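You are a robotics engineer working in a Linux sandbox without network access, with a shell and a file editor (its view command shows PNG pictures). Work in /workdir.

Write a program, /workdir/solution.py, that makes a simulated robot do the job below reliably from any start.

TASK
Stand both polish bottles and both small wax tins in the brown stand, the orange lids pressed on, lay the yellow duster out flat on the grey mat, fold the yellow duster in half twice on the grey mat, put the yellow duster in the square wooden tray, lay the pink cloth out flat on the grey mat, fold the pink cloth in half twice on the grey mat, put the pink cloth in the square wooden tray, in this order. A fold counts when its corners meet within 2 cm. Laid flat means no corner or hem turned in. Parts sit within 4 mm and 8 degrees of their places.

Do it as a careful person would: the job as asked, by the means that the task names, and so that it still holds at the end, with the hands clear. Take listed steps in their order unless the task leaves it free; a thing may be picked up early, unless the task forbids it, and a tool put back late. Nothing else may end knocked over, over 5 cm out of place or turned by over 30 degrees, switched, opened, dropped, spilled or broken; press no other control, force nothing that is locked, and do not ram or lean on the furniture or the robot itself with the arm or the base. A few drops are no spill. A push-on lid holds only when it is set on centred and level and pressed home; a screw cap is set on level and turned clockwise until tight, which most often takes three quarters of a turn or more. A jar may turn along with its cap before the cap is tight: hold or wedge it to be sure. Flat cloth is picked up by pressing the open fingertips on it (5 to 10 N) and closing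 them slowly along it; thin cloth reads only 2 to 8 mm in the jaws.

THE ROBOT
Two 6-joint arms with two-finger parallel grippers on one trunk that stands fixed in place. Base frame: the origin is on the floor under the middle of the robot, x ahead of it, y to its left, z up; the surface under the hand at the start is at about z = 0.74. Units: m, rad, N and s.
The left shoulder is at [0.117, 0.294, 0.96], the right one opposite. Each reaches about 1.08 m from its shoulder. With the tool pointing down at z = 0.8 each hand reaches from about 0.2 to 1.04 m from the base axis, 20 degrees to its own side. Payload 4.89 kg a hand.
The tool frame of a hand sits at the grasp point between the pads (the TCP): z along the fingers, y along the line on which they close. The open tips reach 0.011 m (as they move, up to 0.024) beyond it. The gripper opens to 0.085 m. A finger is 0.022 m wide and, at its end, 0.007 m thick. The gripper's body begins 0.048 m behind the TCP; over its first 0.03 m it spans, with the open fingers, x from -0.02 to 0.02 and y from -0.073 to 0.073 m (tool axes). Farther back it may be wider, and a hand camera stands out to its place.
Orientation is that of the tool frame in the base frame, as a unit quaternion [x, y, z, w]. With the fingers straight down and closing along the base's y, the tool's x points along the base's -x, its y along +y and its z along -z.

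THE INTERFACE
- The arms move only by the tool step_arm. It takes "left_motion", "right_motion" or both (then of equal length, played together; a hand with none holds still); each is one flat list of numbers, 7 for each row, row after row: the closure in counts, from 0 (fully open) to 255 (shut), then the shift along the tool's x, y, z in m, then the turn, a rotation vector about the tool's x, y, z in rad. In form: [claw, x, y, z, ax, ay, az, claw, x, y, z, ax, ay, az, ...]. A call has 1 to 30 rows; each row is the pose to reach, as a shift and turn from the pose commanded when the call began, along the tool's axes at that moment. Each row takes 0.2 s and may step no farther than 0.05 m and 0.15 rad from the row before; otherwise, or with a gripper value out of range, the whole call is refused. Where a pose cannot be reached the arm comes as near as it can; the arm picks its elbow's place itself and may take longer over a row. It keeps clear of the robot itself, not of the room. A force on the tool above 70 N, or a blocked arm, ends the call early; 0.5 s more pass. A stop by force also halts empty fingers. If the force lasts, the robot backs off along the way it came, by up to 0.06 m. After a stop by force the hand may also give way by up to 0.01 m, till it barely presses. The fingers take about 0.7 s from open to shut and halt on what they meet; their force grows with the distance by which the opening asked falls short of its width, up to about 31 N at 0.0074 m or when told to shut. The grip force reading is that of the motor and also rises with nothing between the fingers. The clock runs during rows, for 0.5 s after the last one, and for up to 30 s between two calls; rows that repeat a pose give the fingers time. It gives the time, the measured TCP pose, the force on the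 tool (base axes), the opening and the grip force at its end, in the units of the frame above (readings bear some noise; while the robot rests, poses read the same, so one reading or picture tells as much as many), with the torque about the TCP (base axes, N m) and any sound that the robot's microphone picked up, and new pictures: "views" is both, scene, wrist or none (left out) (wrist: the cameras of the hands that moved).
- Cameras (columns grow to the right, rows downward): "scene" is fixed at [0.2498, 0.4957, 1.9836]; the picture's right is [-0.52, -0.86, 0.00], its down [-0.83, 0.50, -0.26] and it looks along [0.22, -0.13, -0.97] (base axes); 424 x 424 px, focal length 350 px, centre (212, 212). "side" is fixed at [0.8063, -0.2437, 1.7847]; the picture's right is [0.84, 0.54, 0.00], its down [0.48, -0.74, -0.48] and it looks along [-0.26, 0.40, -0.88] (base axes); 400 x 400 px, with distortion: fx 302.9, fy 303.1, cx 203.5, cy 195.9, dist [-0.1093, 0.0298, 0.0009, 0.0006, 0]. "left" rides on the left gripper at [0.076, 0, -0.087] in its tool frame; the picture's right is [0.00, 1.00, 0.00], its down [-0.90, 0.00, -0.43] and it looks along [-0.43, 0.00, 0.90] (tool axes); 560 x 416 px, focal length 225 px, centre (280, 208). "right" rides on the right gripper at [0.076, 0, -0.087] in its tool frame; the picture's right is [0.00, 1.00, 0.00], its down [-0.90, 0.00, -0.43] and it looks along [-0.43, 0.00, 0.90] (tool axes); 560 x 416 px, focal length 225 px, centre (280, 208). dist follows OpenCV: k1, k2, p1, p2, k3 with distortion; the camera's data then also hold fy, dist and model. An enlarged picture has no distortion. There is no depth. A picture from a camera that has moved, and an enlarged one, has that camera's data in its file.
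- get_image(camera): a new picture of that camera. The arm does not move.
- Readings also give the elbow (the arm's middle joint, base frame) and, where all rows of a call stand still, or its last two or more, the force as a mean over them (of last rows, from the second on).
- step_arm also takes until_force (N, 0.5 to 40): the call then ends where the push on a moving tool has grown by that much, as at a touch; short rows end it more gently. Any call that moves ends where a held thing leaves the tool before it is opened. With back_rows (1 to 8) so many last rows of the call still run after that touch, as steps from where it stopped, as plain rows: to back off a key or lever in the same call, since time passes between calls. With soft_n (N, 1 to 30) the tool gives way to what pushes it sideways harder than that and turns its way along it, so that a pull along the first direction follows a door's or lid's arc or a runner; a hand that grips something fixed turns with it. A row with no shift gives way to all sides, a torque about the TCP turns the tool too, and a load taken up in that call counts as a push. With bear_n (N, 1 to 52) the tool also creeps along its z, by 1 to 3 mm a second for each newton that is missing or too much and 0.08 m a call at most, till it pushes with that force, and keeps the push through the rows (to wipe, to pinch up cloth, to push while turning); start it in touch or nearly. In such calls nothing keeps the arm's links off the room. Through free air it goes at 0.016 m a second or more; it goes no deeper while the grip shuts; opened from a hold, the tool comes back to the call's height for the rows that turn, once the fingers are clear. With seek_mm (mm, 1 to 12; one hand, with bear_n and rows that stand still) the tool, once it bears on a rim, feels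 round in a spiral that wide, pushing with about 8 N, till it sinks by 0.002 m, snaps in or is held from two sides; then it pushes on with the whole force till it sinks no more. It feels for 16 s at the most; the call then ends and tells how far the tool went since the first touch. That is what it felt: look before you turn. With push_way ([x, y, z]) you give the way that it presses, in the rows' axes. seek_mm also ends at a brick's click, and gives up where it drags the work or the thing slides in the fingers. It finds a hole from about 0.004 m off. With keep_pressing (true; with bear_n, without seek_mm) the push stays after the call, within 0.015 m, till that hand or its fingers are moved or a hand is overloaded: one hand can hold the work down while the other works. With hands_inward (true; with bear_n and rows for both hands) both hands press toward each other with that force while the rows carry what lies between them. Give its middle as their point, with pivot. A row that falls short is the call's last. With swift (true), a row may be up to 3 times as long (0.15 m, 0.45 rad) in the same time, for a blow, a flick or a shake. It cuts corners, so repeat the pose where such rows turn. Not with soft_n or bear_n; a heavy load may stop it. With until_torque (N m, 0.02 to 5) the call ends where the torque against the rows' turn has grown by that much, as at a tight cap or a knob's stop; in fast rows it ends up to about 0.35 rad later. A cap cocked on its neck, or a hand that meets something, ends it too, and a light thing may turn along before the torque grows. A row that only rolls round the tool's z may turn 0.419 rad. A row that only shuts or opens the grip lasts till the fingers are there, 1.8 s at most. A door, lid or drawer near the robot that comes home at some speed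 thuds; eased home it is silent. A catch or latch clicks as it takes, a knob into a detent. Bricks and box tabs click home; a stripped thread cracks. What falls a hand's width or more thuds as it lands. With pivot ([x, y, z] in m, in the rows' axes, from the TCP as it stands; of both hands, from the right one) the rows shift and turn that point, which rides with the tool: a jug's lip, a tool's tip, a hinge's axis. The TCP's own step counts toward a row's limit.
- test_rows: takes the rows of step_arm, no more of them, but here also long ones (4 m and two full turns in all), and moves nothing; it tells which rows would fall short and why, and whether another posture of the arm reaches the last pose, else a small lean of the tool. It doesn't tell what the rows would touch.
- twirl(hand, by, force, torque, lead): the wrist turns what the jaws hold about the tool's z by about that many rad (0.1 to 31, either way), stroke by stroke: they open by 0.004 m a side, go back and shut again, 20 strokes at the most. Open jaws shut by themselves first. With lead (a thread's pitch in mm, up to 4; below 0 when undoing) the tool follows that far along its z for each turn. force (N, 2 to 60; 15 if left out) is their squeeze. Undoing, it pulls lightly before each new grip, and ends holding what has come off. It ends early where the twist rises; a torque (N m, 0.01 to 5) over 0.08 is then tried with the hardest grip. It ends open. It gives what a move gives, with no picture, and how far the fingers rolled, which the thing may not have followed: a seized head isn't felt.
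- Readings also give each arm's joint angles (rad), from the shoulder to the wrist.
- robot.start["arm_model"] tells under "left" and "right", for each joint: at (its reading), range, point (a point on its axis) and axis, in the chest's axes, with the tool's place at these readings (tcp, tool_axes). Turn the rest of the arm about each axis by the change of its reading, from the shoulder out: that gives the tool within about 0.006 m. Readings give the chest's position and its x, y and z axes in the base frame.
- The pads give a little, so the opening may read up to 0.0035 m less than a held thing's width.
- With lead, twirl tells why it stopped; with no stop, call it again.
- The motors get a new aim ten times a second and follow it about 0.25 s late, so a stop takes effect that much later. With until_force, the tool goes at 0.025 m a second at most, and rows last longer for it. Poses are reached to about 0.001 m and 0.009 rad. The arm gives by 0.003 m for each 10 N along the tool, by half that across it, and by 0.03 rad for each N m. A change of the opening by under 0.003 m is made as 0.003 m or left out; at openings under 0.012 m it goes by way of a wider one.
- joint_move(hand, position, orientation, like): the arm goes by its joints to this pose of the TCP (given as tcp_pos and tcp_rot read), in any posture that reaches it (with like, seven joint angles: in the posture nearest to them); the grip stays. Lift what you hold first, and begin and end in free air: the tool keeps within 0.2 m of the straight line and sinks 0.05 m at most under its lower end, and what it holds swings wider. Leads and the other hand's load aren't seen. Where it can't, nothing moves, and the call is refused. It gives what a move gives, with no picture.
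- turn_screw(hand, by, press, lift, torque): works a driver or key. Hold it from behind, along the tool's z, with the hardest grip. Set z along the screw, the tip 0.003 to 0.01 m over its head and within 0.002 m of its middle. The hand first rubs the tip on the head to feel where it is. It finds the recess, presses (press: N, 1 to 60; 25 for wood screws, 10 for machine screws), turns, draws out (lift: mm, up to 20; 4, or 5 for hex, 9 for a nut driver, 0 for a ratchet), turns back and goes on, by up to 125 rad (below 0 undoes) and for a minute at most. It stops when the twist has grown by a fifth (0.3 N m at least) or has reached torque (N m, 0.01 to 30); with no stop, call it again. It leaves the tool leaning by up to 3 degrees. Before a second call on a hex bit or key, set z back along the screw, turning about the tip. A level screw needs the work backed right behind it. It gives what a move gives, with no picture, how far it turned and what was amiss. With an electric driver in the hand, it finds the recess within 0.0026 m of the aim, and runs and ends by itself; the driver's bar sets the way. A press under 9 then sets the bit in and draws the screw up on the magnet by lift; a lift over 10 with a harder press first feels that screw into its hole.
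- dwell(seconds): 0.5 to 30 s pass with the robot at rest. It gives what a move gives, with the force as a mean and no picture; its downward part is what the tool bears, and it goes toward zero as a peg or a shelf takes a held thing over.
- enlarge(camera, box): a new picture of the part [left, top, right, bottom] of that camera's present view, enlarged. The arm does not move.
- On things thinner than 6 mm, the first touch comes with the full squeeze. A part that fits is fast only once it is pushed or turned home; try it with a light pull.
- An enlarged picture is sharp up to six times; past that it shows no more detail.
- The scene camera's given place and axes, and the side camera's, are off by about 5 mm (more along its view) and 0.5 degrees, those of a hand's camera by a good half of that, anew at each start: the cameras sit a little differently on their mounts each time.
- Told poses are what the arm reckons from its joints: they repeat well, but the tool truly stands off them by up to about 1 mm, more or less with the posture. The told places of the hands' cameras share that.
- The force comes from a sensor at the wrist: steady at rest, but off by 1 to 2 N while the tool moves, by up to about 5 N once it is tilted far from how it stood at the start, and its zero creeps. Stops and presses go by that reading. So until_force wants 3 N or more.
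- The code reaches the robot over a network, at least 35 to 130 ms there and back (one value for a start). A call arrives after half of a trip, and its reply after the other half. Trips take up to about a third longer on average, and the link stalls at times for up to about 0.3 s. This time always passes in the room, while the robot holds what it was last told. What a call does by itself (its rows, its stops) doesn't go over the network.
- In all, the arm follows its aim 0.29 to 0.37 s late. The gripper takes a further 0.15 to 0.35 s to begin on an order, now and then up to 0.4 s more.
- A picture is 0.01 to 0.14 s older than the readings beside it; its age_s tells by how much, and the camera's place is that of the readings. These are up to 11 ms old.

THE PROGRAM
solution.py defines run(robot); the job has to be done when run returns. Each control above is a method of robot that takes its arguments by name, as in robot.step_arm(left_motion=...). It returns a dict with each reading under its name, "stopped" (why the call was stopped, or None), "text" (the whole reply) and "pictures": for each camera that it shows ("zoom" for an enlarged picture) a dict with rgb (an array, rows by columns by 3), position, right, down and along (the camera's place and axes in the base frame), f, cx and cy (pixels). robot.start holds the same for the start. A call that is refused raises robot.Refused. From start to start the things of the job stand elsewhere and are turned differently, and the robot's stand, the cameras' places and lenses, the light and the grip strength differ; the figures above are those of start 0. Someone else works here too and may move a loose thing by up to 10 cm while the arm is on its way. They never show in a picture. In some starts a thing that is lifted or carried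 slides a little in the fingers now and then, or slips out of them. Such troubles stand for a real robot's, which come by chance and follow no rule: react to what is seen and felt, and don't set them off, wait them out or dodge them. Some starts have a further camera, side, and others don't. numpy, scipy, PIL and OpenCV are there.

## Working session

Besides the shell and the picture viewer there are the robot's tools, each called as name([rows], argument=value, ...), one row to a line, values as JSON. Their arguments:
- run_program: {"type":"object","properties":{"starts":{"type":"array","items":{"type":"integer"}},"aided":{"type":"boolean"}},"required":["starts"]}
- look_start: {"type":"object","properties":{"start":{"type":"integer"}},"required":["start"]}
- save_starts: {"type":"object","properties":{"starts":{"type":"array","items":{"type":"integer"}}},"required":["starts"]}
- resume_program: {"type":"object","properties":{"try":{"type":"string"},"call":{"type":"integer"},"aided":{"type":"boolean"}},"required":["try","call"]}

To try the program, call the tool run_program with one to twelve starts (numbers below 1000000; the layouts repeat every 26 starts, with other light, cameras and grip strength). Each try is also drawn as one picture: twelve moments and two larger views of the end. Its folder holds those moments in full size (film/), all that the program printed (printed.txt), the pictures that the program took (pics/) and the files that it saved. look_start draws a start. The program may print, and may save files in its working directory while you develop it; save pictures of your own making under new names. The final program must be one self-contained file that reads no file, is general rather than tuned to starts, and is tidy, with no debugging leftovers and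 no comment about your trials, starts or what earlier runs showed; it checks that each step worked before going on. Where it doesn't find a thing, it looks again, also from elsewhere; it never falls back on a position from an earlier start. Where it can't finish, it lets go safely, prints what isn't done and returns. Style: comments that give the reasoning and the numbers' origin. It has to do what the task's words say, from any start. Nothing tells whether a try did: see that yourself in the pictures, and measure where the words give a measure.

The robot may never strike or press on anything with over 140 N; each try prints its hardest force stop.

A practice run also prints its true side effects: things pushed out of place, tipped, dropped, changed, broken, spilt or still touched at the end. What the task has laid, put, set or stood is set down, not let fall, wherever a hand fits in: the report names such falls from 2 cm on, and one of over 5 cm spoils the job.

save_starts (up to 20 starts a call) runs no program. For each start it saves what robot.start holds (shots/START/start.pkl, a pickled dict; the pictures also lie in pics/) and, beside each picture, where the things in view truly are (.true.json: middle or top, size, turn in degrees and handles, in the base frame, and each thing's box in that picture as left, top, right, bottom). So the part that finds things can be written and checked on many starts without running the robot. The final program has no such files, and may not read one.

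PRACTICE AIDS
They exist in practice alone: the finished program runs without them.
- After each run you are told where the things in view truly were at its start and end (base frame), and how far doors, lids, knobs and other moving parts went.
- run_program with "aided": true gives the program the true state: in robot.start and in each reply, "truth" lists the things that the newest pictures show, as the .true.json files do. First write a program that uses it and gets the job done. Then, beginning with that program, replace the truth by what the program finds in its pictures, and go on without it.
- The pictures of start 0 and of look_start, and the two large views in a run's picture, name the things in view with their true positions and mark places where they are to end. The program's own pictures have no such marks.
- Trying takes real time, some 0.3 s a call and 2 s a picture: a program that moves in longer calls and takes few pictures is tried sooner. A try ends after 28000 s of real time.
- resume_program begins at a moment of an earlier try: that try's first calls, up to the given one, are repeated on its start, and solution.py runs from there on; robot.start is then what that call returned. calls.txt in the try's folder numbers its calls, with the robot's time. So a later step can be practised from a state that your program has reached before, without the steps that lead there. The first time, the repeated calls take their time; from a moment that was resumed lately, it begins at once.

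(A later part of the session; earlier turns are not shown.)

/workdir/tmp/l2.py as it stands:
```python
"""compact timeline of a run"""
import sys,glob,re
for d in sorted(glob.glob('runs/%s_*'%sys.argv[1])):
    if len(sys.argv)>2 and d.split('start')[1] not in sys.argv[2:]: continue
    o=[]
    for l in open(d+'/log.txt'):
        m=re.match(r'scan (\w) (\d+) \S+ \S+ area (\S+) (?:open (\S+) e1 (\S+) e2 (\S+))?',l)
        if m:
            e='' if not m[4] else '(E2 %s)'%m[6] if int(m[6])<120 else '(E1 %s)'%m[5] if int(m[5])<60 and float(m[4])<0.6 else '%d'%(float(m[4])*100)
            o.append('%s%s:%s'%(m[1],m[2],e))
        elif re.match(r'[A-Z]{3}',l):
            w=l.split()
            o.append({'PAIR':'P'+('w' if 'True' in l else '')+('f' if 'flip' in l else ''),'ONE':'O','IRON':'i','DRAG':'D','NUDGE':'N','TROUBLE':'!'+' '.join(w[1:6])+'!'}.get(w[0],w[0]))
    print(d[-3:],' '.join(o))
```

```bash
cd /workdir; for s in 274 283; do echo == $s; sed -n '1,/parts done/p' runs/079_start$s/log.txt | cut -c1-220 | head -70; done; cat src/40_parts.py
```

```text
== 274
mat [0.608 0.358] 0.12062292123265546
mount [ 2.5155  3.2597 -6.8274 -1.0531 -3.3234  0.1975] 815 0.001511296284198771 0.00012743573810833353
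mat [0.608 0.354] 0.13297341616099118
mount [ 3.106  -0.3209 -0.8387 -0.141  -0.5476 -1.3171] 757 0.0002551036745309654 0.00017092290082762474
box (0.9033282995223999, array([ 0.768, -0.062]), array([-0.0262,  0.9997]))
box (0.7996074557304382, array([ 0.59 , -0.054]), array([0., 1.]))
  hole 0 bottle []
  hole 1 bottle []
  hole 2 tin []
  hole 2 lid []
  hole 3 tin []
  hole 3 lid []
job 48.6 ('bottle', 0) [None, None, None, None]
loose {'bottle': [array([ 0.474, -0.152]), array([ 0.366, -0.146])], 'tin': [array([ 0.502, -0.048]), array([ 0.35, -0.07])], 'lid': [array([0.49 , 0.022]), array([0.376, 0.04 ])]}
  inhand picked [ 0.4606 -0.0783  0.4992] 0 0.0336
  !! 68.1 ['stopped in row 10 (right hand): the held thing left the tool; the commanded pose is now the measured one']
TROUBLE stopped in row 10 (right hand): the held thing left the tool; the commanded pose is now the measured one
box (0.8315632939338684, array([ 0.59 , -0.056]), array([0., 1.]))
  hole 0 bottle [array([-0.022, -0.001])]
  hole 1 bottle []
  hole 2 tin []
  hole 2 lid []
  hole 3 tin []
  hole 3 lid []
job 73.1 ('bottle', 0) [None, None, None, None]
loose {'bottle': [array([ 0.366, -0.146])], 'tin': [array([ 0.502, -0.048]), array([ 0.35 , -0.068])], 'lid': [array([0.49 , 0.022]), array([0.376, 0.04 ])]}
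  inhand picked [ 0.0182 -0.0934 -0.4995] 0 0.034
  inhand over [ 0.949   0.2171 -0.4004] 0 0.034
  touch True 0.016200767403140914
  !! 114.4 ['the right tool went since the first touch: [-0.0049, 0.0021, 0.0]']
  sought [-0.0048  0.0023  0.016 ]
box (0.6140517592430115, array([ 0.604, -0.056]), array([-0.1045,  0.9945]))
  hole 0 bottle []
  hole 1 bottle []
  hole 2 tin []
  hole 2 lid []
  hole 3 tin []
  hole 3 lid []
job 127.7 ('bottle', 0) [None, None, None, None]
loose {'bottle': [array([ 0.366, -0.146])], 'tin': [array([ 0.502, -0.048]), array([ 0.35 , -0.068])], 'lid': [array([0.49 , 0.024]), array([0.376, 0.04 ])]}
  inhand picked [0.4454 0.2309 0.498 ] 0 0.034
  inhand over [ 0.7187 -0.1847 -0.0007] 1 0.034
  touch True -0.00010258871094226407
box (0.6151523590087891, array([ 0.604, -0.056]), array([-0.1045,  0.9945]))
  hole 0 bottle [array([0.001, 0.   ])]
  hole 1 bottle []
  hole 2 tin []
  hole 2 lid []
  hole 3 tin []
  hole 3 lid []
job 158.8 ('bottle', 1) ['bottle', None, None, None]
loose {'bottle': [], 'tin': [array([ 0.502, -0.048]), array([ 0.35, -0.07])], 'lid': [array([0.492, 0.024]), array([0.376, 0.04 ])]}
loose {'bottle': [], 'tin': [array([ 0.502, -0.048]), array([ 0.35, -0.07])], 'lid': [array([0.492, 0.024]), array([0.376, 0.04 ])]}
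loose {'bottle': [], 'tin': [array([ 0.502, -0.048]), array([ 0.35, -0.07])], 'lid': [array([0.492, 0.024]), array([0.376, 0.04 ])]}
loose {'bottle': [], 'tin': [array([ 0.502, -0.048]), array([ 0.35, -0.07])], 'lid': [array([0.492, 0.024]), array([0.376, 0.04 ])]}
loose {'bottle': [], 'tin': [array([ 0.502, -0.048]), array([ 0.35, -0.07])], 'lid': [array([0.492, 0.024]), array([0.376, 0.04 ])]}
loose {'bottle': [], 'tin': [array([ 0.502, -0.048]), array([ 0.35, -0.07])], 'lid': [array([0.492, 0.024]), array([0.376, 0.04 ])]}
loose {'bottle': [array([0.554, 0.59 ]), array([0.586, 0.602]), array([0.586, 0.634]), array([0.51 , 0.662]), array([0.554, 0.626]), array([0.562, 0.662]), array([0.522, 0.608])], 'tin': [array([ 0.502, -0.048]), array([
TROUBLE there is no clear way for the hands
box (0.7694939374923706, array([ 0.604, -0.056]), array([-0.1045,  0.9945]))
  hole 0 bottle [array([0., 0.])]
  hole 1 bottle []
  hole 2 tin []
  hole 2 lid []
  hole 3 tin []
  hole 3 lid []
job 186.5 ('bottle', 1) ['bottle', None, None, None]
loose {'bottle': [], 'tin': [array([ 0.35 , -0.068]), array([ 0.502, -0.048])], 'lid': [array([0.49 , 0.024]), array([0.376, 0.04 ])]}
loose {'bottle': [], 'tin': [array([ 0.35 , -0.068]), array([ 0.502, -0.048])], 'lid': [array([0.49 , 0.024]), array([0.376, 0.04 ])]}
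loose {'bottle': [], 'tin': [array([ 0.35 , -0.068]), array([ 0.502, -0.048])], 'lid': [array([0.49 , 0.024]), array([0.376, 0.04 ])]}
== 283
mat [0.708 0.062] 0.09894118175555125
mount [-0.3931 -2.425   3.1534 -2.4669 -0.7654 -4.0731] 696 0.0016837145984172491 0.00018293607767533304
mat [0.708 0.054] 0.10954009000278307
mount [ 4.5019  2.6116 -3.8817  1.577   2.3051  2.3576] 628 0.002422425736114342 0.00019852151274617896
box (0.8874477744102478, array([ 0.9  , -0.344]), array([0., 1.]))
box (0.8855800032615662, array([ 0.69 , -0.356]), array([0., 1.]))
  hole 0 bottle []
  hole 1 bottle []
  hole 2 tin []
  hole 2 lid []
  hole 3 tin []
  hole 3 lid []
job 49.4 ('bottle', 0) [None, None, None, None]
loose {'bottle': [array([ 0.432, -0.472]), array([ 0.61 , -0.452])], 'tin': [array([ 0.544, -0.52 ]), array([ 0.52 , -0.348])], 'lid': [array([ 0.436, -0.39 ]), array([ 0.482, -0.26 ])]}
  inhand picked [ 0.1342 -0.1806 -0.4991] 0 0.0335
  !! 69.4 ['stopped in row 6 (right hand): the held thing left the tool; the commanded pose is now the measured one']
TROUBLE stopped in row 6 (right hand): the held thing left the tool; the commanded pose is now the measured one
box (0.8071235418319702, array([ 0.69 , -0.356]), array([0., 1.]))
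  hole 0 bottle [array([-0.023,  0.009])]
  hole 1 bottle [array([-0.024, -0.05 ])]
  hole 2 tin []
  hole 2 lid []
  hole 3 tin []
  hole 3 lid []
job 74.2 ('bottle', 0) [None, None, None, None]
loose {'bottle': [array([ 0.432, -0.472])], 'tin': [array([ 0.544, -0.52 ]), array([ 0.52 , -0.348])], 'lid': [array([ 0.436, -0.39 ]), array([ 0.482, -0.26 ])]}
  inhand picked [-0.0802 -0.0118 -0.4999] 0 0.034
  inhand over [-0.3301  0.419   0.1989] 0 0.034
  touch True 0.03799988453788383
  !! 101.2 ['the right tool went since the first touch: [-0.0034, -0.001, -0.0059]', 'stopped in row 5 (right hand): it sank and bears again, or is held from two sides; the commanded pose is now the measured one']
TROUBLE stopped in row 5 (right hand): it sank and bears again, or is held from two sides; the commanded pose is now the measured one
box (0.7880387306213379, array([ 0.742, -0.352]), array([-0.2334,  0.9724]))
box (0.7558571696281433, array([ 0.744, -0.352]), array([-0.2334,  0.9724]))
  hole 0 bottle [array([-0.024,  0.012])]
  hole 1 bottle [array([-0.009, -0.05 ])]
  hole 2 tin []
  hole 2 lid []
  hole 3 tin []
  hole 3 lid []
job 108.0 ('bottle', 0) [None, None, None, None]
loose {'bottle': [array([ 0.69 , -0.448])], 'tin': [array([ 0.52 , -0.348]), array([ 0.544, -0.52 ])], 'lid': [array([ 0.436, -0.39 ]), array([ 0.482, -0.26 ])]}
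TROUBLE a rim could not be made out
box (0.761745810508728, array([ 0.744, -0.352]), array([-0.2334,  0.9724]))
  hole 0 bottle [array([-0.024,  0.012])]
  hole 1 bottle [array([-0.009, -0.05 ])]
  hole 2 tin []
  hole 2 lid []
  hole 3 tin []
  hole 3 lid []
job 121.3 ('bottle', 0) [None, None, None, None]
loose {'bottle': [array([ 0.69 , -0.448])], 'tin': [array([ 0.544, -0.52 ]), array([ 0.52 , -0.348])], 'lid': [array([ 0.436, -0.39 ]), array([ 0.48 , -0.258])]}
TROUBLE a rim could not be made out
box (0.7422276735305786, array([ 0.744, -0.352]), array([-0.2334,  0.9724]))
  hole 0 bottle [array([-0.024,  0.012])]
  hole 1 bottle [array([-0.009, -0.05 ])]
  hole 2 tin []
  hole 2 lid []
  hole 3 tin []
  hole 3 lid []
job 134.7 ('bottle', 0) [None, None, None, None]
loose {'bottle': [array([ 0.69 , -0.448])], 'tin': [array([ 0.544, -0.52 ]), array([ 0.52 , -0.348])], 'lid': [array([ 0.436, -0.39 ]), array([ 0.48 , -0.258])]}
TROUBLE a rim could not be made out
box (0.78281569480896, array([ 0.744, -0.352]), array([-0.2334,  0.9724]))
  hole 0 bottle [array([-0.024,  0.012])]
  hole 1 bottle [array([-0.009, -0.05 ])]
  hole 2 tin []
  hole 2 lid []
  hole 3 tin []
  hole 3 lid []
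job 148.1 ('bottle', 0) [None, None, None, None]


# ---------------------------------------------------------------------------------------------
# Bottles, tins and lids. They stand on the right of the bench, so this is the right hand's work.
# ---------------------------------------------------------------------------------------------
@dataclass(frozen=True)
class Kind:
    """A round thing, with its measures as taken from pictures."""
    name: str
    width: float
    height: float
    disc: float     # radius of its top face
    edge: tuple     # weights of log R, G, B that are higher on that face than round it
    hold: float     # the fingertips grip this far above its foot

    def colour(self, red, blue, light):
        """Its top face by log colour ratios; the limits lie midway to the other colours in view."""
        if self is BOTTLE:
            return (red > 0.55) & (blue > -0.3 * red)
        if self is TIN:
            return (red > -0.05) & (red < 0.31) & (blue < -0.3) & (light > -0.2)
        return (red > 0.33) & (blue < -0.3 * red) & (light > -0.5)


BOTTLE = Kind('bottle', 0.034, 0.087, 0.0095, (0, -1, 0), 0.033)
TIN = Kind('tin', 0.047, 0.036, 0.0232, (0.5, 0.5, 0), 0.022)
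LID = Kind('lid', 0.051, 0.0135, 0.0253, (1, 0, 0), 0.003)

STAND_HALF = np.array([0.126, 0.033])
STAND_Z = TABLE_Z + 0.030
HOLES = ((BOTTLE, -0.0996), (BOTTLE, -0.0416), (TIN, 0.022), (TIN, 0.091))    # along the stand
HOLE_PLAY = 0.001       # a hole's radius exceeds its part's by this much
# The height of a part's foot once it is in place, as felt on setting it down.
SEAT = {BOTTLE: TABLE_Z + 0.014, TIN: TABLE_Z + 0.014, LID: TABLE_Z + 0.040}
JOBS = [(kind, hole) for hole, (kind, _) in enumerate(HOLES)] + [(LID, 2), (LID, 3)]


def find_discs(view, grey, kind, z, grid):
    """Middles of round patches of the kind's colour and size on the level z, best first."""
    patch = grid.draw(view, kind.colour(*view.chroma(grey)) * view.free(), z)
    n = int((kind.disc + 0.012) / grid.cell)
    radius = grid.cell * np.hypot(*np.mgrid[-n:n + 1, -n:n + 1])
    inside, ring = radius < kind.disc - 0.002, (radius > kind.disc + 0.004) & (radius < n * grid.cell)
    score = cv2.filter2D(patch, -1, inside / inside.sum() - ring / ring.sum())
    found = []
    while True:
        _, best, _, cell = cv2.minMaxLoc(score)
        if best < 0.6:
            return found
        found.append(grid.xy(cell))
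        cv2.circle(score, cell, n, 0, -1)


def fit_rim(view, centre, z, radius, edge, search=0.004):
    """The middle of a round edge near centre, half of which at least has to show."""
    image = cv2.GaussianBlur(np.log(view.rgb.astype(np.float32) + 10) @ np.float32(edge), (0, 0), 1.0)
    rays = way(np.linspace(0, 2 * np.pi, 72, endpoint=False)).T
    for reach in (search, 0.002):
        radii = radius + np.arange(-reach, reach, 0.0001)
        points = centre + rays[:, None] * radii[:, None]
        pixels = view.pixel(np.dstack([points, np.full(points.shape[:2], z)])).astype(np.float32)
        profile = cv2.remap(image, pixels, None, cv2.INTER_LINEAR, borderMode=cv2.BORDER_REPLICATE)
        fall = cv2.GaussianBlur(-np.gradient(profile, axis=1), (9, 1), 2)
        rim = points[np.arange(len(rays)), fall.argmax(axis=1)]
        fit = least_squares(lambda c: np.linalg.norm(rim - c[:2], axis=1) - c[2], np.r_[centre, radius],
                            loss='cauchy', f_scale=0.0003)
        centre, radius = fit.x[:2], fit.x[2]
    if np.mean(np.abs(fit.fun) < 0.0005) < 0.5:
        raise Trouble('a rim could not be made out')
    return centre


def find_stand(view, grey, near):
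    """The stand's middle and the direction from its small holes to its large ones."""
    grid = Grid(near, 0.27, 0.002)
    red, blue, light = view.chroma(grey)
    brown = grid.draw(view, (red > 0.08) * (blue > -0.45) * (light < 0.1) * view.free(), STAND_Z)
    return find_box(grid, brown, STAND_HALF, 0.01)


class Parts:
    hand = RIGHT

    def __init__(self, rig, tray):
        self.rig, self.tray = rig, tray
        self.grey = rig.grey[self.hand]
        self.area = rig.mat + [-0.16, -0.39]    # the bench's front right quarter
        self.stand, self.along = self.area + [0.14, 0], None
        self.filled = [None] * len(HOLES)       # what shows on top in each hole
        self.snapped = set()                    # holes whose lid was heard to snap on
        self.fast = set()                       # holes whose lid has been pressed and felt to be home
        self.loose = {}
        self.tried = []                         # places where a part was last gone for

    def run(self, rounds=24):
        """Works through the jobs, each time doing the first that the pictures show to be open."""
        for _ in range(rounds):
            try:
                self.check_stand()
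                job = next((job for job in JOBS if not self.done(*job)), None)
                note('job', self.rig.state['time'], job and (job[0].name, job[1]), [k and k.name for k in self.filled])  # dev
                if job is None:
                    return
                kind, hole = job
                if self.filled[hole] is LID:
                    self.press_lid(hole)
                else:
                    self.fetch(kind, hole)
            except Trouble as trouble:
                note('TROUBLE', trouble)  # dev
                self.let_go()
        raise Trouble('the stand is not filled')

    def done(self, kind, hole):
        if kind is LID:
            return self.filled[hole] is LID and hole in self.fast
        return self.filled[hole] is not None

    # ----- seeing

    def hole(self, index):
        return self.stand + HOLES[index][1] * self.along

    def on_stand(self, xy):
        d = xy - self.stand
        return bool(np.all(np.abs([d @ self.along, d @ across(self.along)]) < STAND_HALF + 0.01))

    def check_stand(self):
        """Finds the stand from straight above and sees what stands in each of its holes."""
        rig, centre = self.rig, self.stand
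        for shift in ((0, 0), (0, 0), (-0.1, 0), (0.1, 0), (0, 0.15), (0, 0)):
            centre = self.stand + shift
            rig.travel({self.hand: rig.vantage(self.hand, centre, 0.40, np.pi / 2)}, JAW, hold=2)
            view = rig.look_at(self.hand, centre, 0.17, STAND_Z)
            self.stand, self.along = find_stand(view, self.grey, centre) or (self.stand, None)
            if self.along is not None and dist(self.stand, centre) < 0.025:
                break
        else:
            raise Trouble('the stand was not found')
        for index, (part, _) in enumerate(HOLES):
            self.filled[index] = None
            for kind in (part, LID) if part is TIN else (part,):
                tops = find_discs(view, self.grey, kind, SEAT[kind] + kind.height, Grid(self.hole(index), 0.05, 0.001))
                note('  hole', index, kind.name, [xy - self.hole(index) for xy in tops])  # dev
                if any(dist(xy, self.hole(index)) < 0.007 for xy in tops):
                    self.filled[index] = kind
        self.fast &= {index for index, kind in enumerate(self.filled) if kind is LID}

    def find_loose(self, wanted):
        """Maps the loose parts, from further places till one of the wanted kind shows."""
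        rig = self.rig
        self.loose = {kind: [] for kind in SEAT}
        for shift in ((0, 0), (-0.06, -0.12), (-0.05, 0.15), (0.12, -0.1), (0.15, 0.25), (0.3, 0), (0, 0.4)):
            centre = self.area + shift
            rig.travel({self.hand: rig.vantage(self.hand, centre, 0.42, heading(self.hand, centre))}, hold=2)
            view = rig.look_at(self.hand, centre, 0.26)
            for kind, found in self.loose.items():
                for xy in find_discs(view, self.grey, kind, TABLE_Z + kind.height, Grid(centre, 0.3, 0.002)):
                    new = all(dist(xy, old) > 0.025 for old in found)
                    # The tray's wood has the colour of the wax, and its corners pass for discs.
                    if new and rig.on_bench(xy) and not self.on_stand(xy) and self.tray.depth(xy) < -0.01:
                        found.append(xy)
            note('loose', {k.name: v for k, v in self.loose.items()})  # dev
            if self.loose[wanted]:
                return self.loose[wanted]
        raise Trouble('no %s was found' % wanted.name)

    def over_head(self, centre, z, height, yaw):
        """The pose with the camera straight over centre, where an error in z shifts nothing."""
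        return within_reach(self.hand, pose(centre + CAMERA_AT[0] * way(yaw), z + height + CAMERA_AT[2], yaw))

    def spot(self, kind, near, z):
        """The middle of a part's top by its colour, from where the hand stands."""
        view = self.rig.look_at(self.hand, near, 0.045, z)
        found = find_discs(view, self.grey, kind, z, Grid(near, 0.06, 0.001))
        if not found:
            raise Trouble('the %s is not where it was' % kind.name)
        return view, min(found, key=lambda xy: dist(xy, near))

    def measure(self, kind, near, z):
        """The same by its rim, to a fraction of a millimetre."""
        view, xy = self.spot(kind, near, z)
        return fit_rim(view, xy, z, kind.disc, kind.edge)

    def obstacles(self):
        """(place, radius, top) of all that stands in this part of the bench."""
        things = [(xy, kind.width / 2, TABLE_Z + kind.height) for kind, found in self.loose.items() for xy in found]
        things += [(self.stand + s * self.along, STAND_HALF[1] + 0.005, STAND_Z) for s in np.linspace(-0.1, 0.1, 9)]
        return things + [(self.hole(index), kind.width / 2, SEAT[kind] + kind.height)
                         for index, kind in enumerate(self.filled) if kind]

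    def room(self, kind, xy, yaw, spread):
        """For the hand with this part at each xy and yaw: the level gap between each of its
        members and each obstacle, and the height of the part's foot at which one passes the other."""
        grip = kind.hold + tip_reach(kind.width)
        # Part, fingertips, knuckles, camera: offset ahead, offset aside, radius, underside over the foot.
        members = np.array([(0, 0, kind.width / 2, 0), (-0.08, 0, 0.035, grip + 0.06)]
                           + [(0, s * (kind.width / 2 + spread), 0.011, kind.hold) for s in (-1, 1)]
                           + [(0, s * 0.055, 0.018, grip + 0.015) for s in (-1, 1)])
        things = np.array([(*place, radius, top) for place, radius, top in self.obstacles()])
        ahead = way(np.atleast_1d(yaw))
        places = (np.reshape(xy, (-1, 1, 2)) + members[:, :1] * ahead.T[:, None]
                  + members[:, 1:2] * across(ahead).T[:, None])
        gaps = np.linalg.norm(places[:, :, None] - things[:, :2], axis=-1) - members[:, 2:3] - things[:, 2]
        return gaps, things[:, 3] - members[:, 3:]

    # ----- handling

    def grip_turn(self, kind, xy):
        """The turn of the hand that keeps it clearest of the neighbours."""
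        yaws = heading(self.hand, xy) + np.linspace(-1.8, 1.8, 37)
        gaps, passes = self.room(kind, xy, yaws, 0.012)
        room = np.where(passes > TABLE_Z, gaps, 1)[:, 1:].min(axis=(1, 2))
        return yaws[np.argmax(np.minimum(room, 0.02) - 0.002 * np.abs(yaws - np.pi / 2))]

    def pick(self, kind, xy):
        """Grips the part and returns its place, and that of its foot in the tool's axes."""
        rig, hand = self.rig, self.hand
        top = TABLE_Z + kind.height
        self.loose[kind] = [place for place in self.loose[kind] if dist(place, xy) > 0.02]
        yaw = self.grip_turn(kind, xy)
        rig.travel({hand: self.over_head(xy, top, 0.24 - kind.height * 0.8, yaw)}, floor=0.89, hold=2)
        xy = self.measure(kind, xy, top)
        rig.move({hand: [at_height(pose(xy, 0, yaw), rig.pose(hand)[2]), pose(xy, top + 0.035, yaw)]},
                 kind.width + 0.016, hold=2)
        # One more look just before the fingers go down, since someone may have moved it meanwhile.
        if dist(self.spot(kind, xy, top)[1], xy) > 0.007:
            raise Trouble('the %s has been moved' % kind.name)
        if rig.move({hand: pose(xy, TABLE_Z + kind.hold + tip_reach(kind.width), yaw)}, step=0.005, until_force=6):
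            raise Trouble('the fingers met something on the way down')
        rig.set_gap([hand], kind.width - 0.012, hold=1)
        self.check_grip(kind)
        foot = (np.r_[xy, TABLE_Z] - rig.pose(hand)[:3]) @ rig.axes(hand)
        return xy, foot * [1, 0, 1]     # the jaws have centred it

    def check_grip(self, kind):
        if not -0.005 < self.rig.gap(self.hand) - kind.width < 0.002:
            raise Trouble('the %s is not in the fingers' % kind.name)

    def holding(self, foot, xy, z, yaw):
        """The pose that has the held part's foot at xy and z."""
        q = pose(xy, z, yaw)
        return q - np.r_[frames(q)[0] @ foot, 0, 0, 0]

    def carry(self, kind, foot, goal, yaw):
        """Takes the held part over the goal, round tall things. It keeps 14 mm above the bench, as a
        bottle that drops from much higher falls over, and 22 mm above things, in case it slides."""
        here = self.rig.pose(self.hand)
        best = (np.inf, None)
        for via in Grid((here[:2] + goal) / 2, 0.135, 0.03).points().reshape(-1, 2):
            line = np.vstack([np.linspace(here[:2], via, 25), np.linspace(via, goal, 25)])
            run = np.r_[0, np.cumsum(np.linalg.norm(np.diff(line, axis=0), axis=1))]
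            yaws = np.interp(run, [0, 0.7 * run[-1] + 1e-6], [here[3], yaw])
            gaps, passes = self.room(kind, line, yaws, 0.004)
            needed = np.where(gaps < 0.008, passes + 0.022, TABLE_Z + 0.014).max(axis=(1, 2))
            heights = (needed - 2 * np.abs(run[:, None] - run)).max(axis=1)     # ramps, not steps
            cost = np.sum((heights[1:] - TABLE_Z) * np.diff(run))
            if cost < best[0] and self.rig.on_bench(via):
                best = (cost, np.column_stack([line, heights, yaws]))
        path = [self.holding(foot, p[:2], p[2], p[3]) for p in best[1]]
        self.rig.move({self.hand: thin_out(path, 0.018)}, step=0.025, hold=1)
        self.check_grip(kind)

    def fetch(self, kind, hole):
        rig, hand = self.rig, self.hand
        yaw = bearing(self.along)   # the jaws close across the stand, where nothing is beside them
        rim = SEAT[TIN] + TIN.height if kind is LID else STAND_Z
        rig.travel({hand: self.over_head(self.hole(hole), rim, 0.2, yaw)}, floor=0.88, hold=2)
        if kind is LID:
            goal = self.measure(TIN, self.hole(hole), rim)
        else:
            goal = fit_rim(rig.look_at(hand, self.hole(hole), 0.04, rim), self.hole(hole), rim,
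                           kind.width / 2 + HOLE_PLAY, (-0.33, -0.33, -0.33), 0.006)
        self.tried.append(min(self.find_loose(kind),
                              key=lambda xy: dist(xy, goal) + sum(dist(xy, old) < 0.01 for old in self.tried)))
        origin, foot = self.pick(kind, self.tried[-1])
        self.dbg(kind, foot, 'picked')  # dev
        picked_yaw, snaps = rig.pose(hand)[3], rig.snaps
        self.carry(kind, foot, goal, yaw)
        self.dbg(kind, foot, 'over')  # dev
        if not self.seat(kind, self.holding(foot, goal, SEAT[kind], yaw)):
            # It has shifted in the fingers, or the stand has; set it down and begin afresh.
            self.carry(kind, foot, origin, picked_yaw)
            rig.move({hand: self.holding(foot, origin, TABLE_Z - 0.01, picked_yaw)}, step=0.003, until_force=4)
        self.let_go()
        if rig.snaps > snaps:
            self.snapped.add(hole)

    def seat(self, kind, home):
        """Lowers the held part till it is home, feeling round if it lands on the rim."""
        rig, hand = self.rig, self.hand
        touched = rig.move({hand: raised(home, -0.006)}, step=0.002, until_force=4)
        self.check_grip(kind)
        note('  touch', bool(touched), rig.pose(hand)[2] - home[2])  # dev
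        if touched and kind is LID:
            # A lid goes on with about 10 N; the fingers would slide on it at twice that.
            rig.move({hand: rig.pose(hand)}, hold=8, bear_n=12)
            note('  pressed', rig.pose(hand)[2] - home[2])  # dev
        if touched and rig.pose(hand)[2] > home[2] + 0.005:
            rig.move({hand: rig.pose(hand)}, hold=4, bear_n=12 if kind is LID else 8, seek_mm=5)
            note('  sought', rig.pose(hand)[:3] - home[:3])  # dev
        if touched and rig.pose(hand)[2] < home[2] + 0.005:
            return True
        rig.move({hand: at_height(rig.pose(hand), home[2] + 0.045)}, step=0.02)
        return False

    def press_lid(self, hole):
        """Presses a lid with both fingertips. It is home once it lies low and has snapped, or
        has taken more than the 30 N that a push fit needs at most."""
        rig, hand = self.rig, self.hand
        top, yaw, gap = SEAT[LID] + LID.height, bearing(self.along), 0.025
        rig.travel({hand: self.over_head(self.hole(hole), top, 0.18, yaw)}, gap, floor=0.88, hold=2)
        home = pose(self.measure(LID, self.hole(hole), top), top + tip_reach(gap), yaw)
        rig.move({hand: [at_height(home, rig.pose(hand)[2]), raised(home, 0.02)]})
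        if rig.move({hand: raised(home, -0.006)}, step=0.002, until_force=4):
            snaps = rig.snaps
            for force in (20, 32, 42):
                rig.move({hand: rig.pose(hand)}, hold=10, bear_n=force)
                note('  lid', rig.pose(hand)[2] - home[2], rig.force(hand), rig.snaps)  # dev
                if rig.snaps > snaps or hole in self.snapped:
                    break
            if rig.pose(hand)[2] < home[2] + 0.002:
                self.fast.add(hole)
        rig.withdraw([hand], 0.07)

    def let_go(self):
        """Opens just enough to be clear of what is between the fingers and leaves straight up."""
        rig, hand = self.rig, self.hand
        if rig.pose(hand)[2] < 0.88:
            rig.set_gap([hand], min(JAW, max(rig.gap(hand) + 0.014, rig.opening[hand] + 0.026)))
            rig.withdraw([hand], 0.89 - rig.pose(hand)[2])

    def dbg(self, kind, foot, tag):  # dev
        rig = self.rig  # dev
        rig.look(self.hand, [190, 170, 370, 416])  # dev
        for t in rig.truth or []:  # dev
            if 'centre' in t and 'size' in t and abs(t['size'][2] - kind.height) < 0.002:  # dev
                d = (np.array(t['centre']) - rig.pose(self.hand)[:3]) @ rig.axes(self.hand) - foot + [0, 0, kind.height / 2]  # dev
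                if np.linalg.norm(d) < 0.04: note('  inhand', tag, d * 1000, t['tilt'], rig.gap(self.hand))  # dev
```

View /workdir/runs/079_start283/film.png

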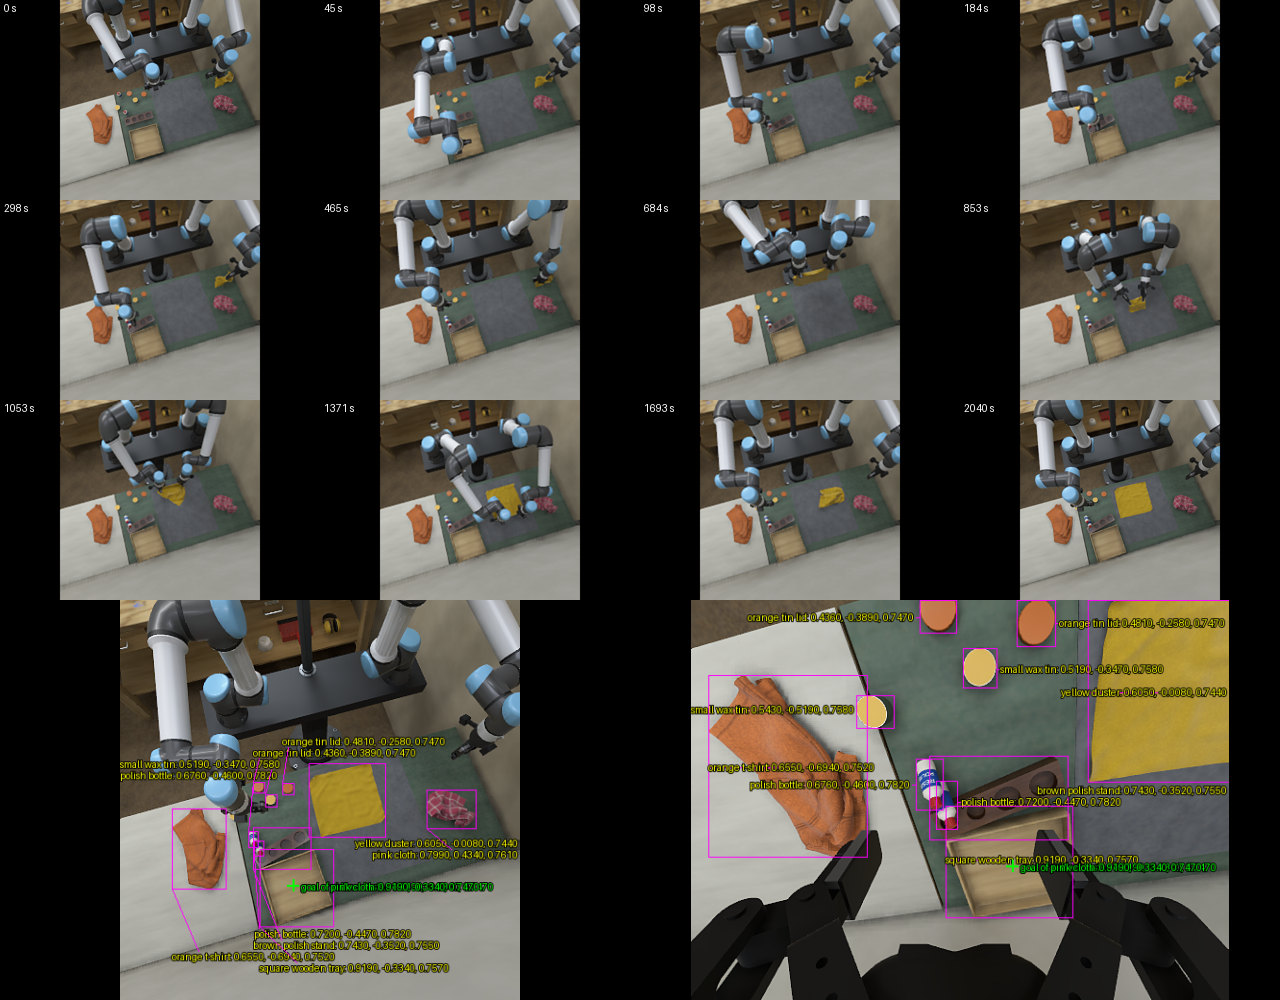

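```bash
cd /workdir; export PYTHONPATH=$PYTHONPATH:tmp; python3 tmp/l2.py 079 | cut -c1-900; ls runs/079_start274 runs/079_start283 | head -80
```

```text
260 !stopped in row 6 (right! CLOTH y1:23 O y2:27 N y3:35 Pw y4:95 D y5:98 i y6:98 FOLD1 y7:(E1 7) FOLD2 y8:(E2 36) SHIFT y9:(E2 35) UNFOLD O y10:40 N y11:42 P y12:75 Pw y13:96 D y14:96 D y15:96 i y16:96 Pw y17:95 D y18:98 FOLD1 y19:(E1 12) FOLD2 y20:(E2 21) SHIFT y21:(E2 20) STOW y22:(E2 28) DONE CLOTH p1:23 O p2:31 O p3:53 P p4:95 D p5:95 D p6:98 i i p7:98 FOLD1 p8:(E1 23) FOLD2 p9:(E2 27) SHIFT p10:(E2 26) STOW p11:(E2 23) FORCED TAKEOUT O p12:(E1 20) N p13:(E1 28) P !a pinch caught too little! p14:(E1 27) P p15:(E1 31) P p16:51 P FAILED
261 CLOTH y1:20 O y2:42 P y3:55 Pw y4:99 D y5:99 i y6:99 P y7:95 D y8:97 i y9:96 Pwf y10:90 D y11:89 i i i y12:98 D y13:99 FOLD1 y14:(E1 18) FOLD2 y15:(E2 45) SHIFT y16:(E2 45) STOW y17:(E2 25) DONE CLOTH p1:24 O !a pinch caught too little! p2:28 O p3:56 P p4:63 P p5:98 D p6:98 D p7:99 FOLD1 p8:(E1 9) FOLD2 p9:(E2 22) SHIFT p10:(E2 23) STOW p11:(E2 26) FORCED TAKEOUT O !stopped in row 16 (right! p12:(E1 20) UNFOLD !a pinch caught too little! p13:(E1 9) UNFOLD !a pinch caught too little! p14:(E1 11) UNFOLD !a pinch caught too little! p15:(E1 20) UNFOLD !a pinch caught too little! p16:(E1 31) UNFOLD O p17:(E1 39) P p18:91 D p19:97 i p20:97 Pw p21:99 FOLD1 FAILED
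262 CLOTH y1:24 O y2:42 N y3:44 P y4:91 D y5:96 D y6:97 D y7:97 i i y8:92 D y9:97 N y10:98 FOLD1 y11:(E1 18) SHIFT y12:(E1 18) FOLD2 y13:(E2 28) SHIFT y14:(E2 28) STOW y15:(E2 21) DONE CLOTH p1:32 O p2:44 N p3:44 Pw p4:100 FOLD1 p5:(E1 13) SHIFT p6:(E1 13) FOLD2 p7:(E2 15) SHIFT p8:(E2 15) STOW !a pinch caught too little! p9:(E2 40) UNFOLD O p10:48 N p11:49 P p12:98 D p13:98 FOLD1 p14:(E1 14) FOLD2 p15:(E2 31) UNFOLD O p16:50 N p17:51 Pf p18:72 Pw p19:94 D p20:98 D p21:98 D p22:98 i p23:97 Pf p24:96 D p25:98 i p26:97 N p27:98 FOLD1 p28:(E1 29) FOLD2 FAILED
264 !the tin is not where! CLOTH y1:19 O y2:33 Pw y3:56 Pw y4:100 N y5:98 D y6:100 FOLD1 y7:(E1 8) FOLD2 y8:(E2 50) UNFOLD O y9:59 P y10:59 N y11:57 Pw y12:97 D y13:96 D y14:97 N y15:98 FOLD1 y16:(E1 12) FOLD2 y17:(E2 40) UNFOLD O y18:62 P y19:74 Pw y20:98 D y21:98 D y22:99 FOLD1 y23:(E1 11) UNFOLD !a pinch caught too little! y24:(E1 10) UNFOLD !a pinch caught too little! y25:(E1 13) UNFOLD !a pinch caught too little! y26:(E1 12) UNFOLD O y27:(E2 87) P y28:37 O y29:41 P y30:75 P y31:76 P y32:94 D y33:93 D y34:98 FOLD1 y35:(E1 30) FOLD2 y36:(E2 43) SHIFT FAILED CLOTH FAILED
265 CLOTH y1:21 O y2:28 P y3:38 Pf y4:76 P y5:95 D y6:95 D y7:96 i y8:98 i y9:98 FOLD1 y10:(E1 9) FOLD2 y11:(E2 15) SHIFT y12:(E2 14) STOW y13:(E2 22) DONE CLOTH p1:23 O p2:43 Pf p3:79 Pw p4:98 FOLD1 p5:(E1 8) FOLD2 p6:(E2 24) UNFOLD O p7:(E1 37) N p8:(E1 38) P !a pinch caught too little! p9:(E1 35) P p10:(E1 28) P p11:39 P p12:40 O p13:44 P p14:56 P p15:92 D p16:93 D p17:97 D p18:98 i p19:98 N p20:98 FOLD1 p21:(E1 9) FOLD2 p22:(E2 19) SHIFT p23:(E2 18) UNFOLD O FAILED
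267 CLOTH y1:18 O y2:26 P y3:77 Pw y4:95 D y5:97 FOLD1 y6:(E1 23) FOLD2 y7:(E2 32) SHIFT y8:(E2 32) UNFOLD O y9:(E1 29) P y10:(E1 53) P y11:36 O y12:43 P y13:64 Pw y14:97 D y15:96 D y16:97 i y17:97 FOLD1 y18:(E1 13) FOLD2 y19:(E2 21) SHIFT y20:(E2 22) STOW y21:(E2 18) DONE CLOTH p1:24 O p2:43 P p3:79 Pw p4:97 FOLD1 p5:(E1 14) FOLD2 p6:(E2 18) SHIFT p7:(E2 18) STOW p8:(E2 18) FORCED TAKEOUT O p9:39 P FAILED
268 CLOTH y1:19 O y2:30 N y3:32 P y4:32 N y5:34 O y6:34 N y7:34 P y8:72 Pw y9:96 D y10:98 i y11:98 FOLD1 y12:(E1 21) SHIFT y13:(E1 22) FOLD2 y14:(E2 20) SHIFT y15:(E2 19) STOW !a pinch caught too little! y16:(E2 22) STOW y17:(E2 28) DONE CLOTH p1:28 O p2:63 P p3:67 Pwf p4:98 D p5:98 i p6:97 P !a pinch caught too little! p7:97 P p8:95 D p9:98 i p10:98 N p11:98 FOLD1 p12:(E1 22) FOLD2 p13:(E2 40) SHIFT p14:(E2 40) UNFOLD O p15:(E1 25) N p16:46 Pwf !a pinch caught too little! p17:47 Pf p18:(E1 29) Pf p19:96 D p20:96 i p21:98 FOLD1 p22:(E1 9) FOLD2 FAILED
271 !the tin is not where! CLOTH y1:18 O y2:31 O y3:45 P y4:66 Pw y5:96 D y6:98 FOLD1 y7:(E1 6) FOLD2 y8:(E2 14) SHIFT y9:(E2 12) STOW y10:(E2 23) DONE CLOTH p1:24 O p2:28 O p3:34 P p4:35 P !there is no clear way! p5:35 O p6:26 O p7:37 Pf p8:63 N p9:65 P p10:94 D p11:97 i p12:97 FOLD1 p13:(E1 22) FOLD2 p14:(E2 32) SHIFT p15:(E2 34) STOW p16:(E2 43) FORCED TAKEOUT O p17:54 P p18:96 D p19:97 D p20:98 i p21:98 N p22:98 FOLD1 p23:(E1 16) FOLD2 p24:(E2 19) SHIFT p25:(E2 20) STOW FAILED
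274 !stopped in row 10 (right! !there is no clear way! !there is no clear way! !there is no clear way! !there is no clear way! !there is no clear way! !there is no clear way! !there is no clear way! !there is no clear way! !there is no clear way! !there is no clear way! !there is no clear way! !there is no clear way! !there is no clear way! !there is no clear way! !there is no clear way! !there is no clear way! !there is no clear way! !there is no clear way! !there is no clear way! !there is no clear way! !there is no clear way! PARTSFAILED CLOTH y1:18 O y2:27 Pf y3:38 O y4:33 P y5:96 D y6:97 D y7:97 i y8:98 FOLD1 y9:(E1 12) FOLD2 y10:(E2 16) SHIFT y11:(E2 15) STOW y12:(E2 19) DONE CLOTH p1:27 O p2:56 P p3:95 D p4:97 i p5:96 P p6:98 D p7:99 i p8:98 Pwf p9:97 D p10:96 i p11:96 Pw p12:97 i p13:96 D p14:96 P p15:95 D p16:98 i p17:98 FOLD1 p18:(E1 22) FOLD2 p19:(E2 34) UNFOLD O p20:49 Pw p21
279 CLOTH y1:17 O y2:35 P y3:75 Pw y4:98 D y5:98 D y6:99 i y7:99 FOLD1 y8:(E1 16) FOLD2 y9:(E2 27) SHIFT y10:(E2 26) UNFOLD O y11:54 P y12:82 Pw y13:96 D y14:96 D y15:99 FOLD1 y16:(E1 15) FOLD2 y17:(E2 33) SHIFT y18:(E2 33) STOW y19:(E2 24) DONE CLOTH p1:30 O p2:72 P p3:77 Pw p4:98 FOLD1 p5:(E1 13) FOLD2 p6:(E2 10) SHIFT p7:(E2 9) STOW p8:(E2 14) FORCED TAKEOUT O p9:65 P p10:82 D p11:89 i i i i p12:90 D p13:93 D p14:90 D p15:90 i i i i i p16:94 Pw p17:99 D p18:99 FOLD1 FAILED
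280 !the lid is not where! CLOTH y1:19 O y2:26 O y3:32 N y4:38 P y5:41 P y6:95 D y7:97 D y8:96 i y9:96 Pw y10:98 D y11:99 i y12:97 Pwf y13:97 D y14:96 D y15:99 i y16:99 N y17:98 FOLD1 y18:(E1 22) FOLD2 y19:(E2 37) SHIFT y20:(E2 36) STOW !a pinch caught too little! y21:(E2 37) UNFOLD O y22:49 N y23:49 Pf y24:55 Pwf y25:71 Pf y26:94 D y27:93 D y28:95 i i i y29:95 P y30:96 i i i y31:97 D y32:97 Pw y33:96 D y34:96 i y35:96 Pf y36:97 D y37:97 FOLD1 y38:(E1 31) FOLD2 y39:(E2 57) SHIFT y40:(E2 57) STOW y41:(E2 59) DONE CLOTH p1:24 O p2:42 Pf FAILED
283 !stopped in row 6 (right! !stopped in row 5 (right! !a rim could not be! !a rim could not be! !a rim could not be! !the bottle has been moved! !the bottle has been moved! !a rim could not be! !a rim could not be! !the bottle has been moved! !a rim could not be! !a rim could not be! !the bottle has been moved! !a rim could not be! !a rim could not be! !a rim could not be! !a rim could not be! !a rim could not be! !the bottle has been moved! !the bottle has been moved! !a rim could not be! !the bottle has been moved! !the bottle has been moved! !the bottle has been moved! PARTSFAILED CLOTH y1:18 O y2:(E1 59) P !a pinch caught too little! y3:36 P y4:55 P y5:62 Pw y6:97 D y7:98 i y8:98 FOLD1 y9:(E1 11) FOLD2 y10:(E2 23) SHIFT y11:(E2 24) UNFOLD O y12:(E2 117) O y13:32 P y14:45 Pw y15:90 D y16:96 i i i y17:96 i y18:97 Pw y19:98 D y20:97 D y21:98 i y22:98 Pwf y23:97 D y24:96 i y25:96 Pw y2
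runs/079_start274:
cal_left.pkl
cal_right.pkl
calls.txt
film
film.png
log.txt
pics
printed.txt
rig.pkl
scan_p01.pkl
scan_p01.png
scan_p02.pkl
scan_p02.png
scan_p03.pkl
scan_p03.png
scan_p04.pkl
scan_p04.png
scan_p05.pkl
scan_p05.png
scan_p06.pkl
scan_p06.png
scan_p07.pkl
scan_p07.png
scan_p08.pkl
scan_p08.png
scan_p09.pkl
scan_p09.png
scan_p10.pkl
scan_p10.png
scan_p11.pkl
scan_p11.png
scan_p12.pkl
scan_p12.png
scan_p13.pkl
scan_p13.png
scan_p14.pkl
scan_p14.png
scan_p15.pkl
scan_p15.png
scan_p16.pkl
scan_p16.png
scan_p17.pkl
scan_p17.png
scan_p18.pkl
scan_p18.png
scan_p19.pkl
scan_p19.png
scan_p20.pkl
scan_p20.png
scan_p21.pkl
scan_p21.png
scan_y01.pkl
scan_y01.png
scan_y02.pkl
scan_y02.png
scan_y03.pkl
scan_y03.png
scan_y04.pkl
scan_y04.png
scan_y05.pkl
scan_y05.png
scan_y06.pkl
scan_y06.png
scan_y07.pkl
scan_y07.png
scan_y08.pkl
scan_y08.png
scan_y09.pkl
scan_y09.png
scan_y10.pkl
scan_y10.png
scan_y11.pkl
scan_y11.png
scan_y12.pkl
scan_y12.png
solution.py

runs/079_start283:
cal_left.pkl
```

```bash
cd /workdir; for s in 283 274; do grep -n -i -B1 -A9 "left the tool" runs/079_start$s/calls.txt | cut -c1-150 | head -16; ls runs/079_start$s/pics | grep png | sed -n 15,34p | tr '\n' ' '; echo; done; sed -n 40,62p runs/079_start283/calls.txt | cut -c1-140; grep -h -A8 "left the tool" runs/07[0-9]_*/log.txt | grep -E "hole [0-3] (bottle|tin|lid) \[arr" | head -20; grep -c . /dev/null; for f in runs/07[5-9]_*/log.txt; do sed -n '1,/parts done/p' $f | grep -H --label=$f "TROUBLE.*left the tool" | cut -c1-80; done
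```

```text
030_right.png 033_right.png 035_right.png 038_zoom.png 040_zoom.png 043_zoom.png 045_zoom.png 048_zoom.png 050_zoom.png 054_zoom.png 060_zoom.png 062_zoom.png 065_zoom.png 067_zoom.png 070_zoom.png 074_zoom.png 076_zoom.png 084_zoom.png 086_zoom.png 089_zoom.png 
030_right.png 032_right.png 035_right.png 037_zoom.png 040_zoom.png 042_zoom.png 045_zoom.png 047_zoom.png 050_zoom.png 054_zoom.png 060_zoom.png 062_zoom.png 065_zoom.png 067_zoom.png 070_zoom.png 074_zoom.png 076_zoom.png 088_zoom.png 091_zoom.png 093_zoom.png 
40 62.5 s enlarge
41 66.0 s step_arm
42 67.5 s step_arm
43 67.6 s enlarge
44 69.4 s step_arm
45 70.8 s step_arm
46 72.0 s step_arm
47 74.2 s step_arm
48 74.3 s enlarge
49 76.8 s step_arm
50 76.9 s enlarge
51 81.0 s step_arm
52 81.1 s enlarge
53 84.4 s step_arm
54 84.6 s enlarge
55 86.5 s step_arm
56 86.6 s enlarge
57 90.1 s step_arm
58 91.6 s step_arm
59 91.7 s enlarge
60 96.2 s step_arm
61 96.3 s enlarge
62 97.6 s step_arm
  hole 0 bottle [array([-0.001, -0.002])]
  hole 1 bottle [array([-0.001, -0.003])]
  hole 2 lid [array([-0.001, -0.003])]
  hole 3 lid [array([-0.001, -0.004])]
  hole 0 bottle [array([ 0.   , -0.002])]
  hole 1 bottle [array([-0.001, -0.003])]
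  hole 2 lid [array([-0.001, -0.002])]
  hole 3 lid [array([-0.001, -0.002])]
  hole 0 bottle [array([ 0.   , -0.001])]
  hole 1 bottle [array([ 0.001, -0.001])]
  hole 2 lid [array([ 0.   , -0.002])]
  hole 3 tin [array([0.001, 0.   ])]
  hole 0 bottle [array([-0.001, -0.001])]
  hole 0 bottle [array([ 0.   , -0.001])]
  hole 1 bottle [array([ 0.   , -0.001])]
  hole 2 lid [array([ 0.   , -0.001])]
  hole 3 lid [array([-0.001, -0.001])]
  hole 0 bottle [array([ 0.001, -0.001])]
  hole 1 bottle [array([ 0.   , -0.001])]
  hole 0 bottle [array([ 0.002, -0.002])]
0
runs/078_start244/log.txt:TROUBLE stopped in row 12 (right hand): the held thing
runs/079_start260/log.txt:TROUBLE stopped in row 6 (right hand): the held thing 
runs/079_start274/log.txt:TROUBLE stopped in row 10 (right hand): the held thing
runs/079_start283/log.txt:TROUBLE stopped in row 6 (right hand): the held thing 
```

```bash
cd /workdir; python3 - <<'E'
import cv2,numpy as np,glob
ims=[]
for s,ns in ((283,(54,60,65,84,86)),(274,(54,60,65,88,93))):
    row=[]
    for n in ns:
        f=f'runs/079_start{s}/pics/{n:03d}_zoom.png'; im=cv2.imread(f); im=cv2.resize(im,(380,380)); cv2.putText(im,f'{s} {n}',(5,20),0,0.7,(255,255,255),2); row.append(im)
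    ims.append(np.hstack(row))
cv2.imwrite('tmp/m.png',np.vstack(ims))
E
ls runs/079_start283/pics | sed -n 30,60p | tr '\n' ' '; cat runs/079_start283/pics/060_zoom.json | head -c 700; grep -n "class View" -A48 src/20_camera.py
```

```text
030_right.png 033_right.json 033_right.png 035_right.json 035_right.png 038_zoom.json 038_zoom.png 040_zoom.json 040_zoom.png 043_zoom.json 043_zoom.png 045_zoom.json 045_zoom.png 048_zoom.json 048_zoom.png 050_zoom.json 050_zoom.png 054_zoom.json 054_zoom.png 060_zoom.json 060_zoom.png 062_zoom.json 062_zoom.png 065_zoom.json 065_zoom.png 067_zoom.json 067_zoom.png 070_zoom.json 070_zoom.png 074_zoom.json 074_zoom.png {"position": [0.6904, -0.4128, 1.1424], "right": [-1.0, -0.0031, -0.0009], "down": [-0.0032, 0.9013, 0.433], "along": [-0.0005, 0.433, -0.9014], "f": 405.7, "cx": 278.2, "cy": 374.6, "age_s": 0.037}11:class View:
12-    """A picture with its camera. mount corrects a hand camera: turn and shift in its own axes."""
13-
14-    def __init__(self, picture, mount=None):
15-        self.picture = picture
16-        self.rgb = picture['rgb']
17-        self.on_hand = mount is not None
18-        self.axes = np.array([picture['right'], picture['down'], picture['along']], float)
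19-        self.place = np.array(picture['position'], float)
20-        if self.on_hand:
21-            self.place = self.place + mount[3:] @ self.axes
22-            self.axes = Rotation.from_rotvec(mount[:3]).as_matrix() @ self.axes
23-        # The told centre counts from the picture's edge, array indices from a pixel's middle.
24-        self.lens = np.array([[picture['f'], 0, picture['cx'] - 0.5],
25-                              [0, picture.get('fy', picture['f']), picture['cy'] - 0.5], [0, 0, 1]])
26-
27-    def pixel(self, points):
28-        h = (np.asarray(points) - self.place) @ (self.lens @ self.axes).T
29-        return h[..., :2] / h[..., 2:]
30-
31-    def ray(self, pixels):
32-        pixels = np.asarray(pixels, float)
33-        h = np.concatenate([pixels, np.ones(pixels.shape[:-1] + (1,))], axis=-1)
34-        return h @ np.linalg.inv(self.lens @ self.axes).T
35-
36-    def ground(self, pixels, z):
37-        """Where the pixels' rays meet the level z (x and y only)."""
38-        d = self.ray(pixels)
39-        return self.place[:2] + d[..., :2] * (z - self.place[2]) / d[..., 2:]
40-
41-    def free(self):
42-        """1 where the hand's own open fingers cannot be in the picture."""
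43-        v, u = np.indices(self.rgb.shape[:2])
44-        x = np.abs(u - self.lens[0, 2]) / self.lens[0, 0]
45-        y = (v - self.lens[1, 2]) / self.lens[1, 1]
46-        free = (y < 0.13) | ((x < 0.26) & (y < 0.62)) | ((x > 0.64) & (y < 0.40))
47-        return (free | (not self.on_hand)).astype(np.float32)
48-
49-    def chroma(self, grey=(100, 100, 100)):
50-        """log(R/G), log(B/G) and log(G), each against the given grey: free of cast and exposure."""
51-        log = np.log((cv2.GaussianBlur(self.rgb.astype(np.float32), (0, 0), 0.7) + 2)
52-                     / (np.asarray(grey, np.float32) + 2))
53-        return log[..., 0] - log[..., 1], log[..., 2] - log[..., 1], log[..., 1]
54-
55-    def grain(self, part=None, fine=0.7, coarse=6.0):
56-        """Texture between two sizes in pixels, at even contrast; only within part, if given."""
57-        g = cv2.GaussianBlur(np.log(self.rgb.astype(np.float32).sum(axis=2) + 10), (0, 0), fine)
58-        weight = np.ones_like(g) if part is None else cv2.erode(np.float32(part), np.ones((5, 5), np.uint8))
59-
```

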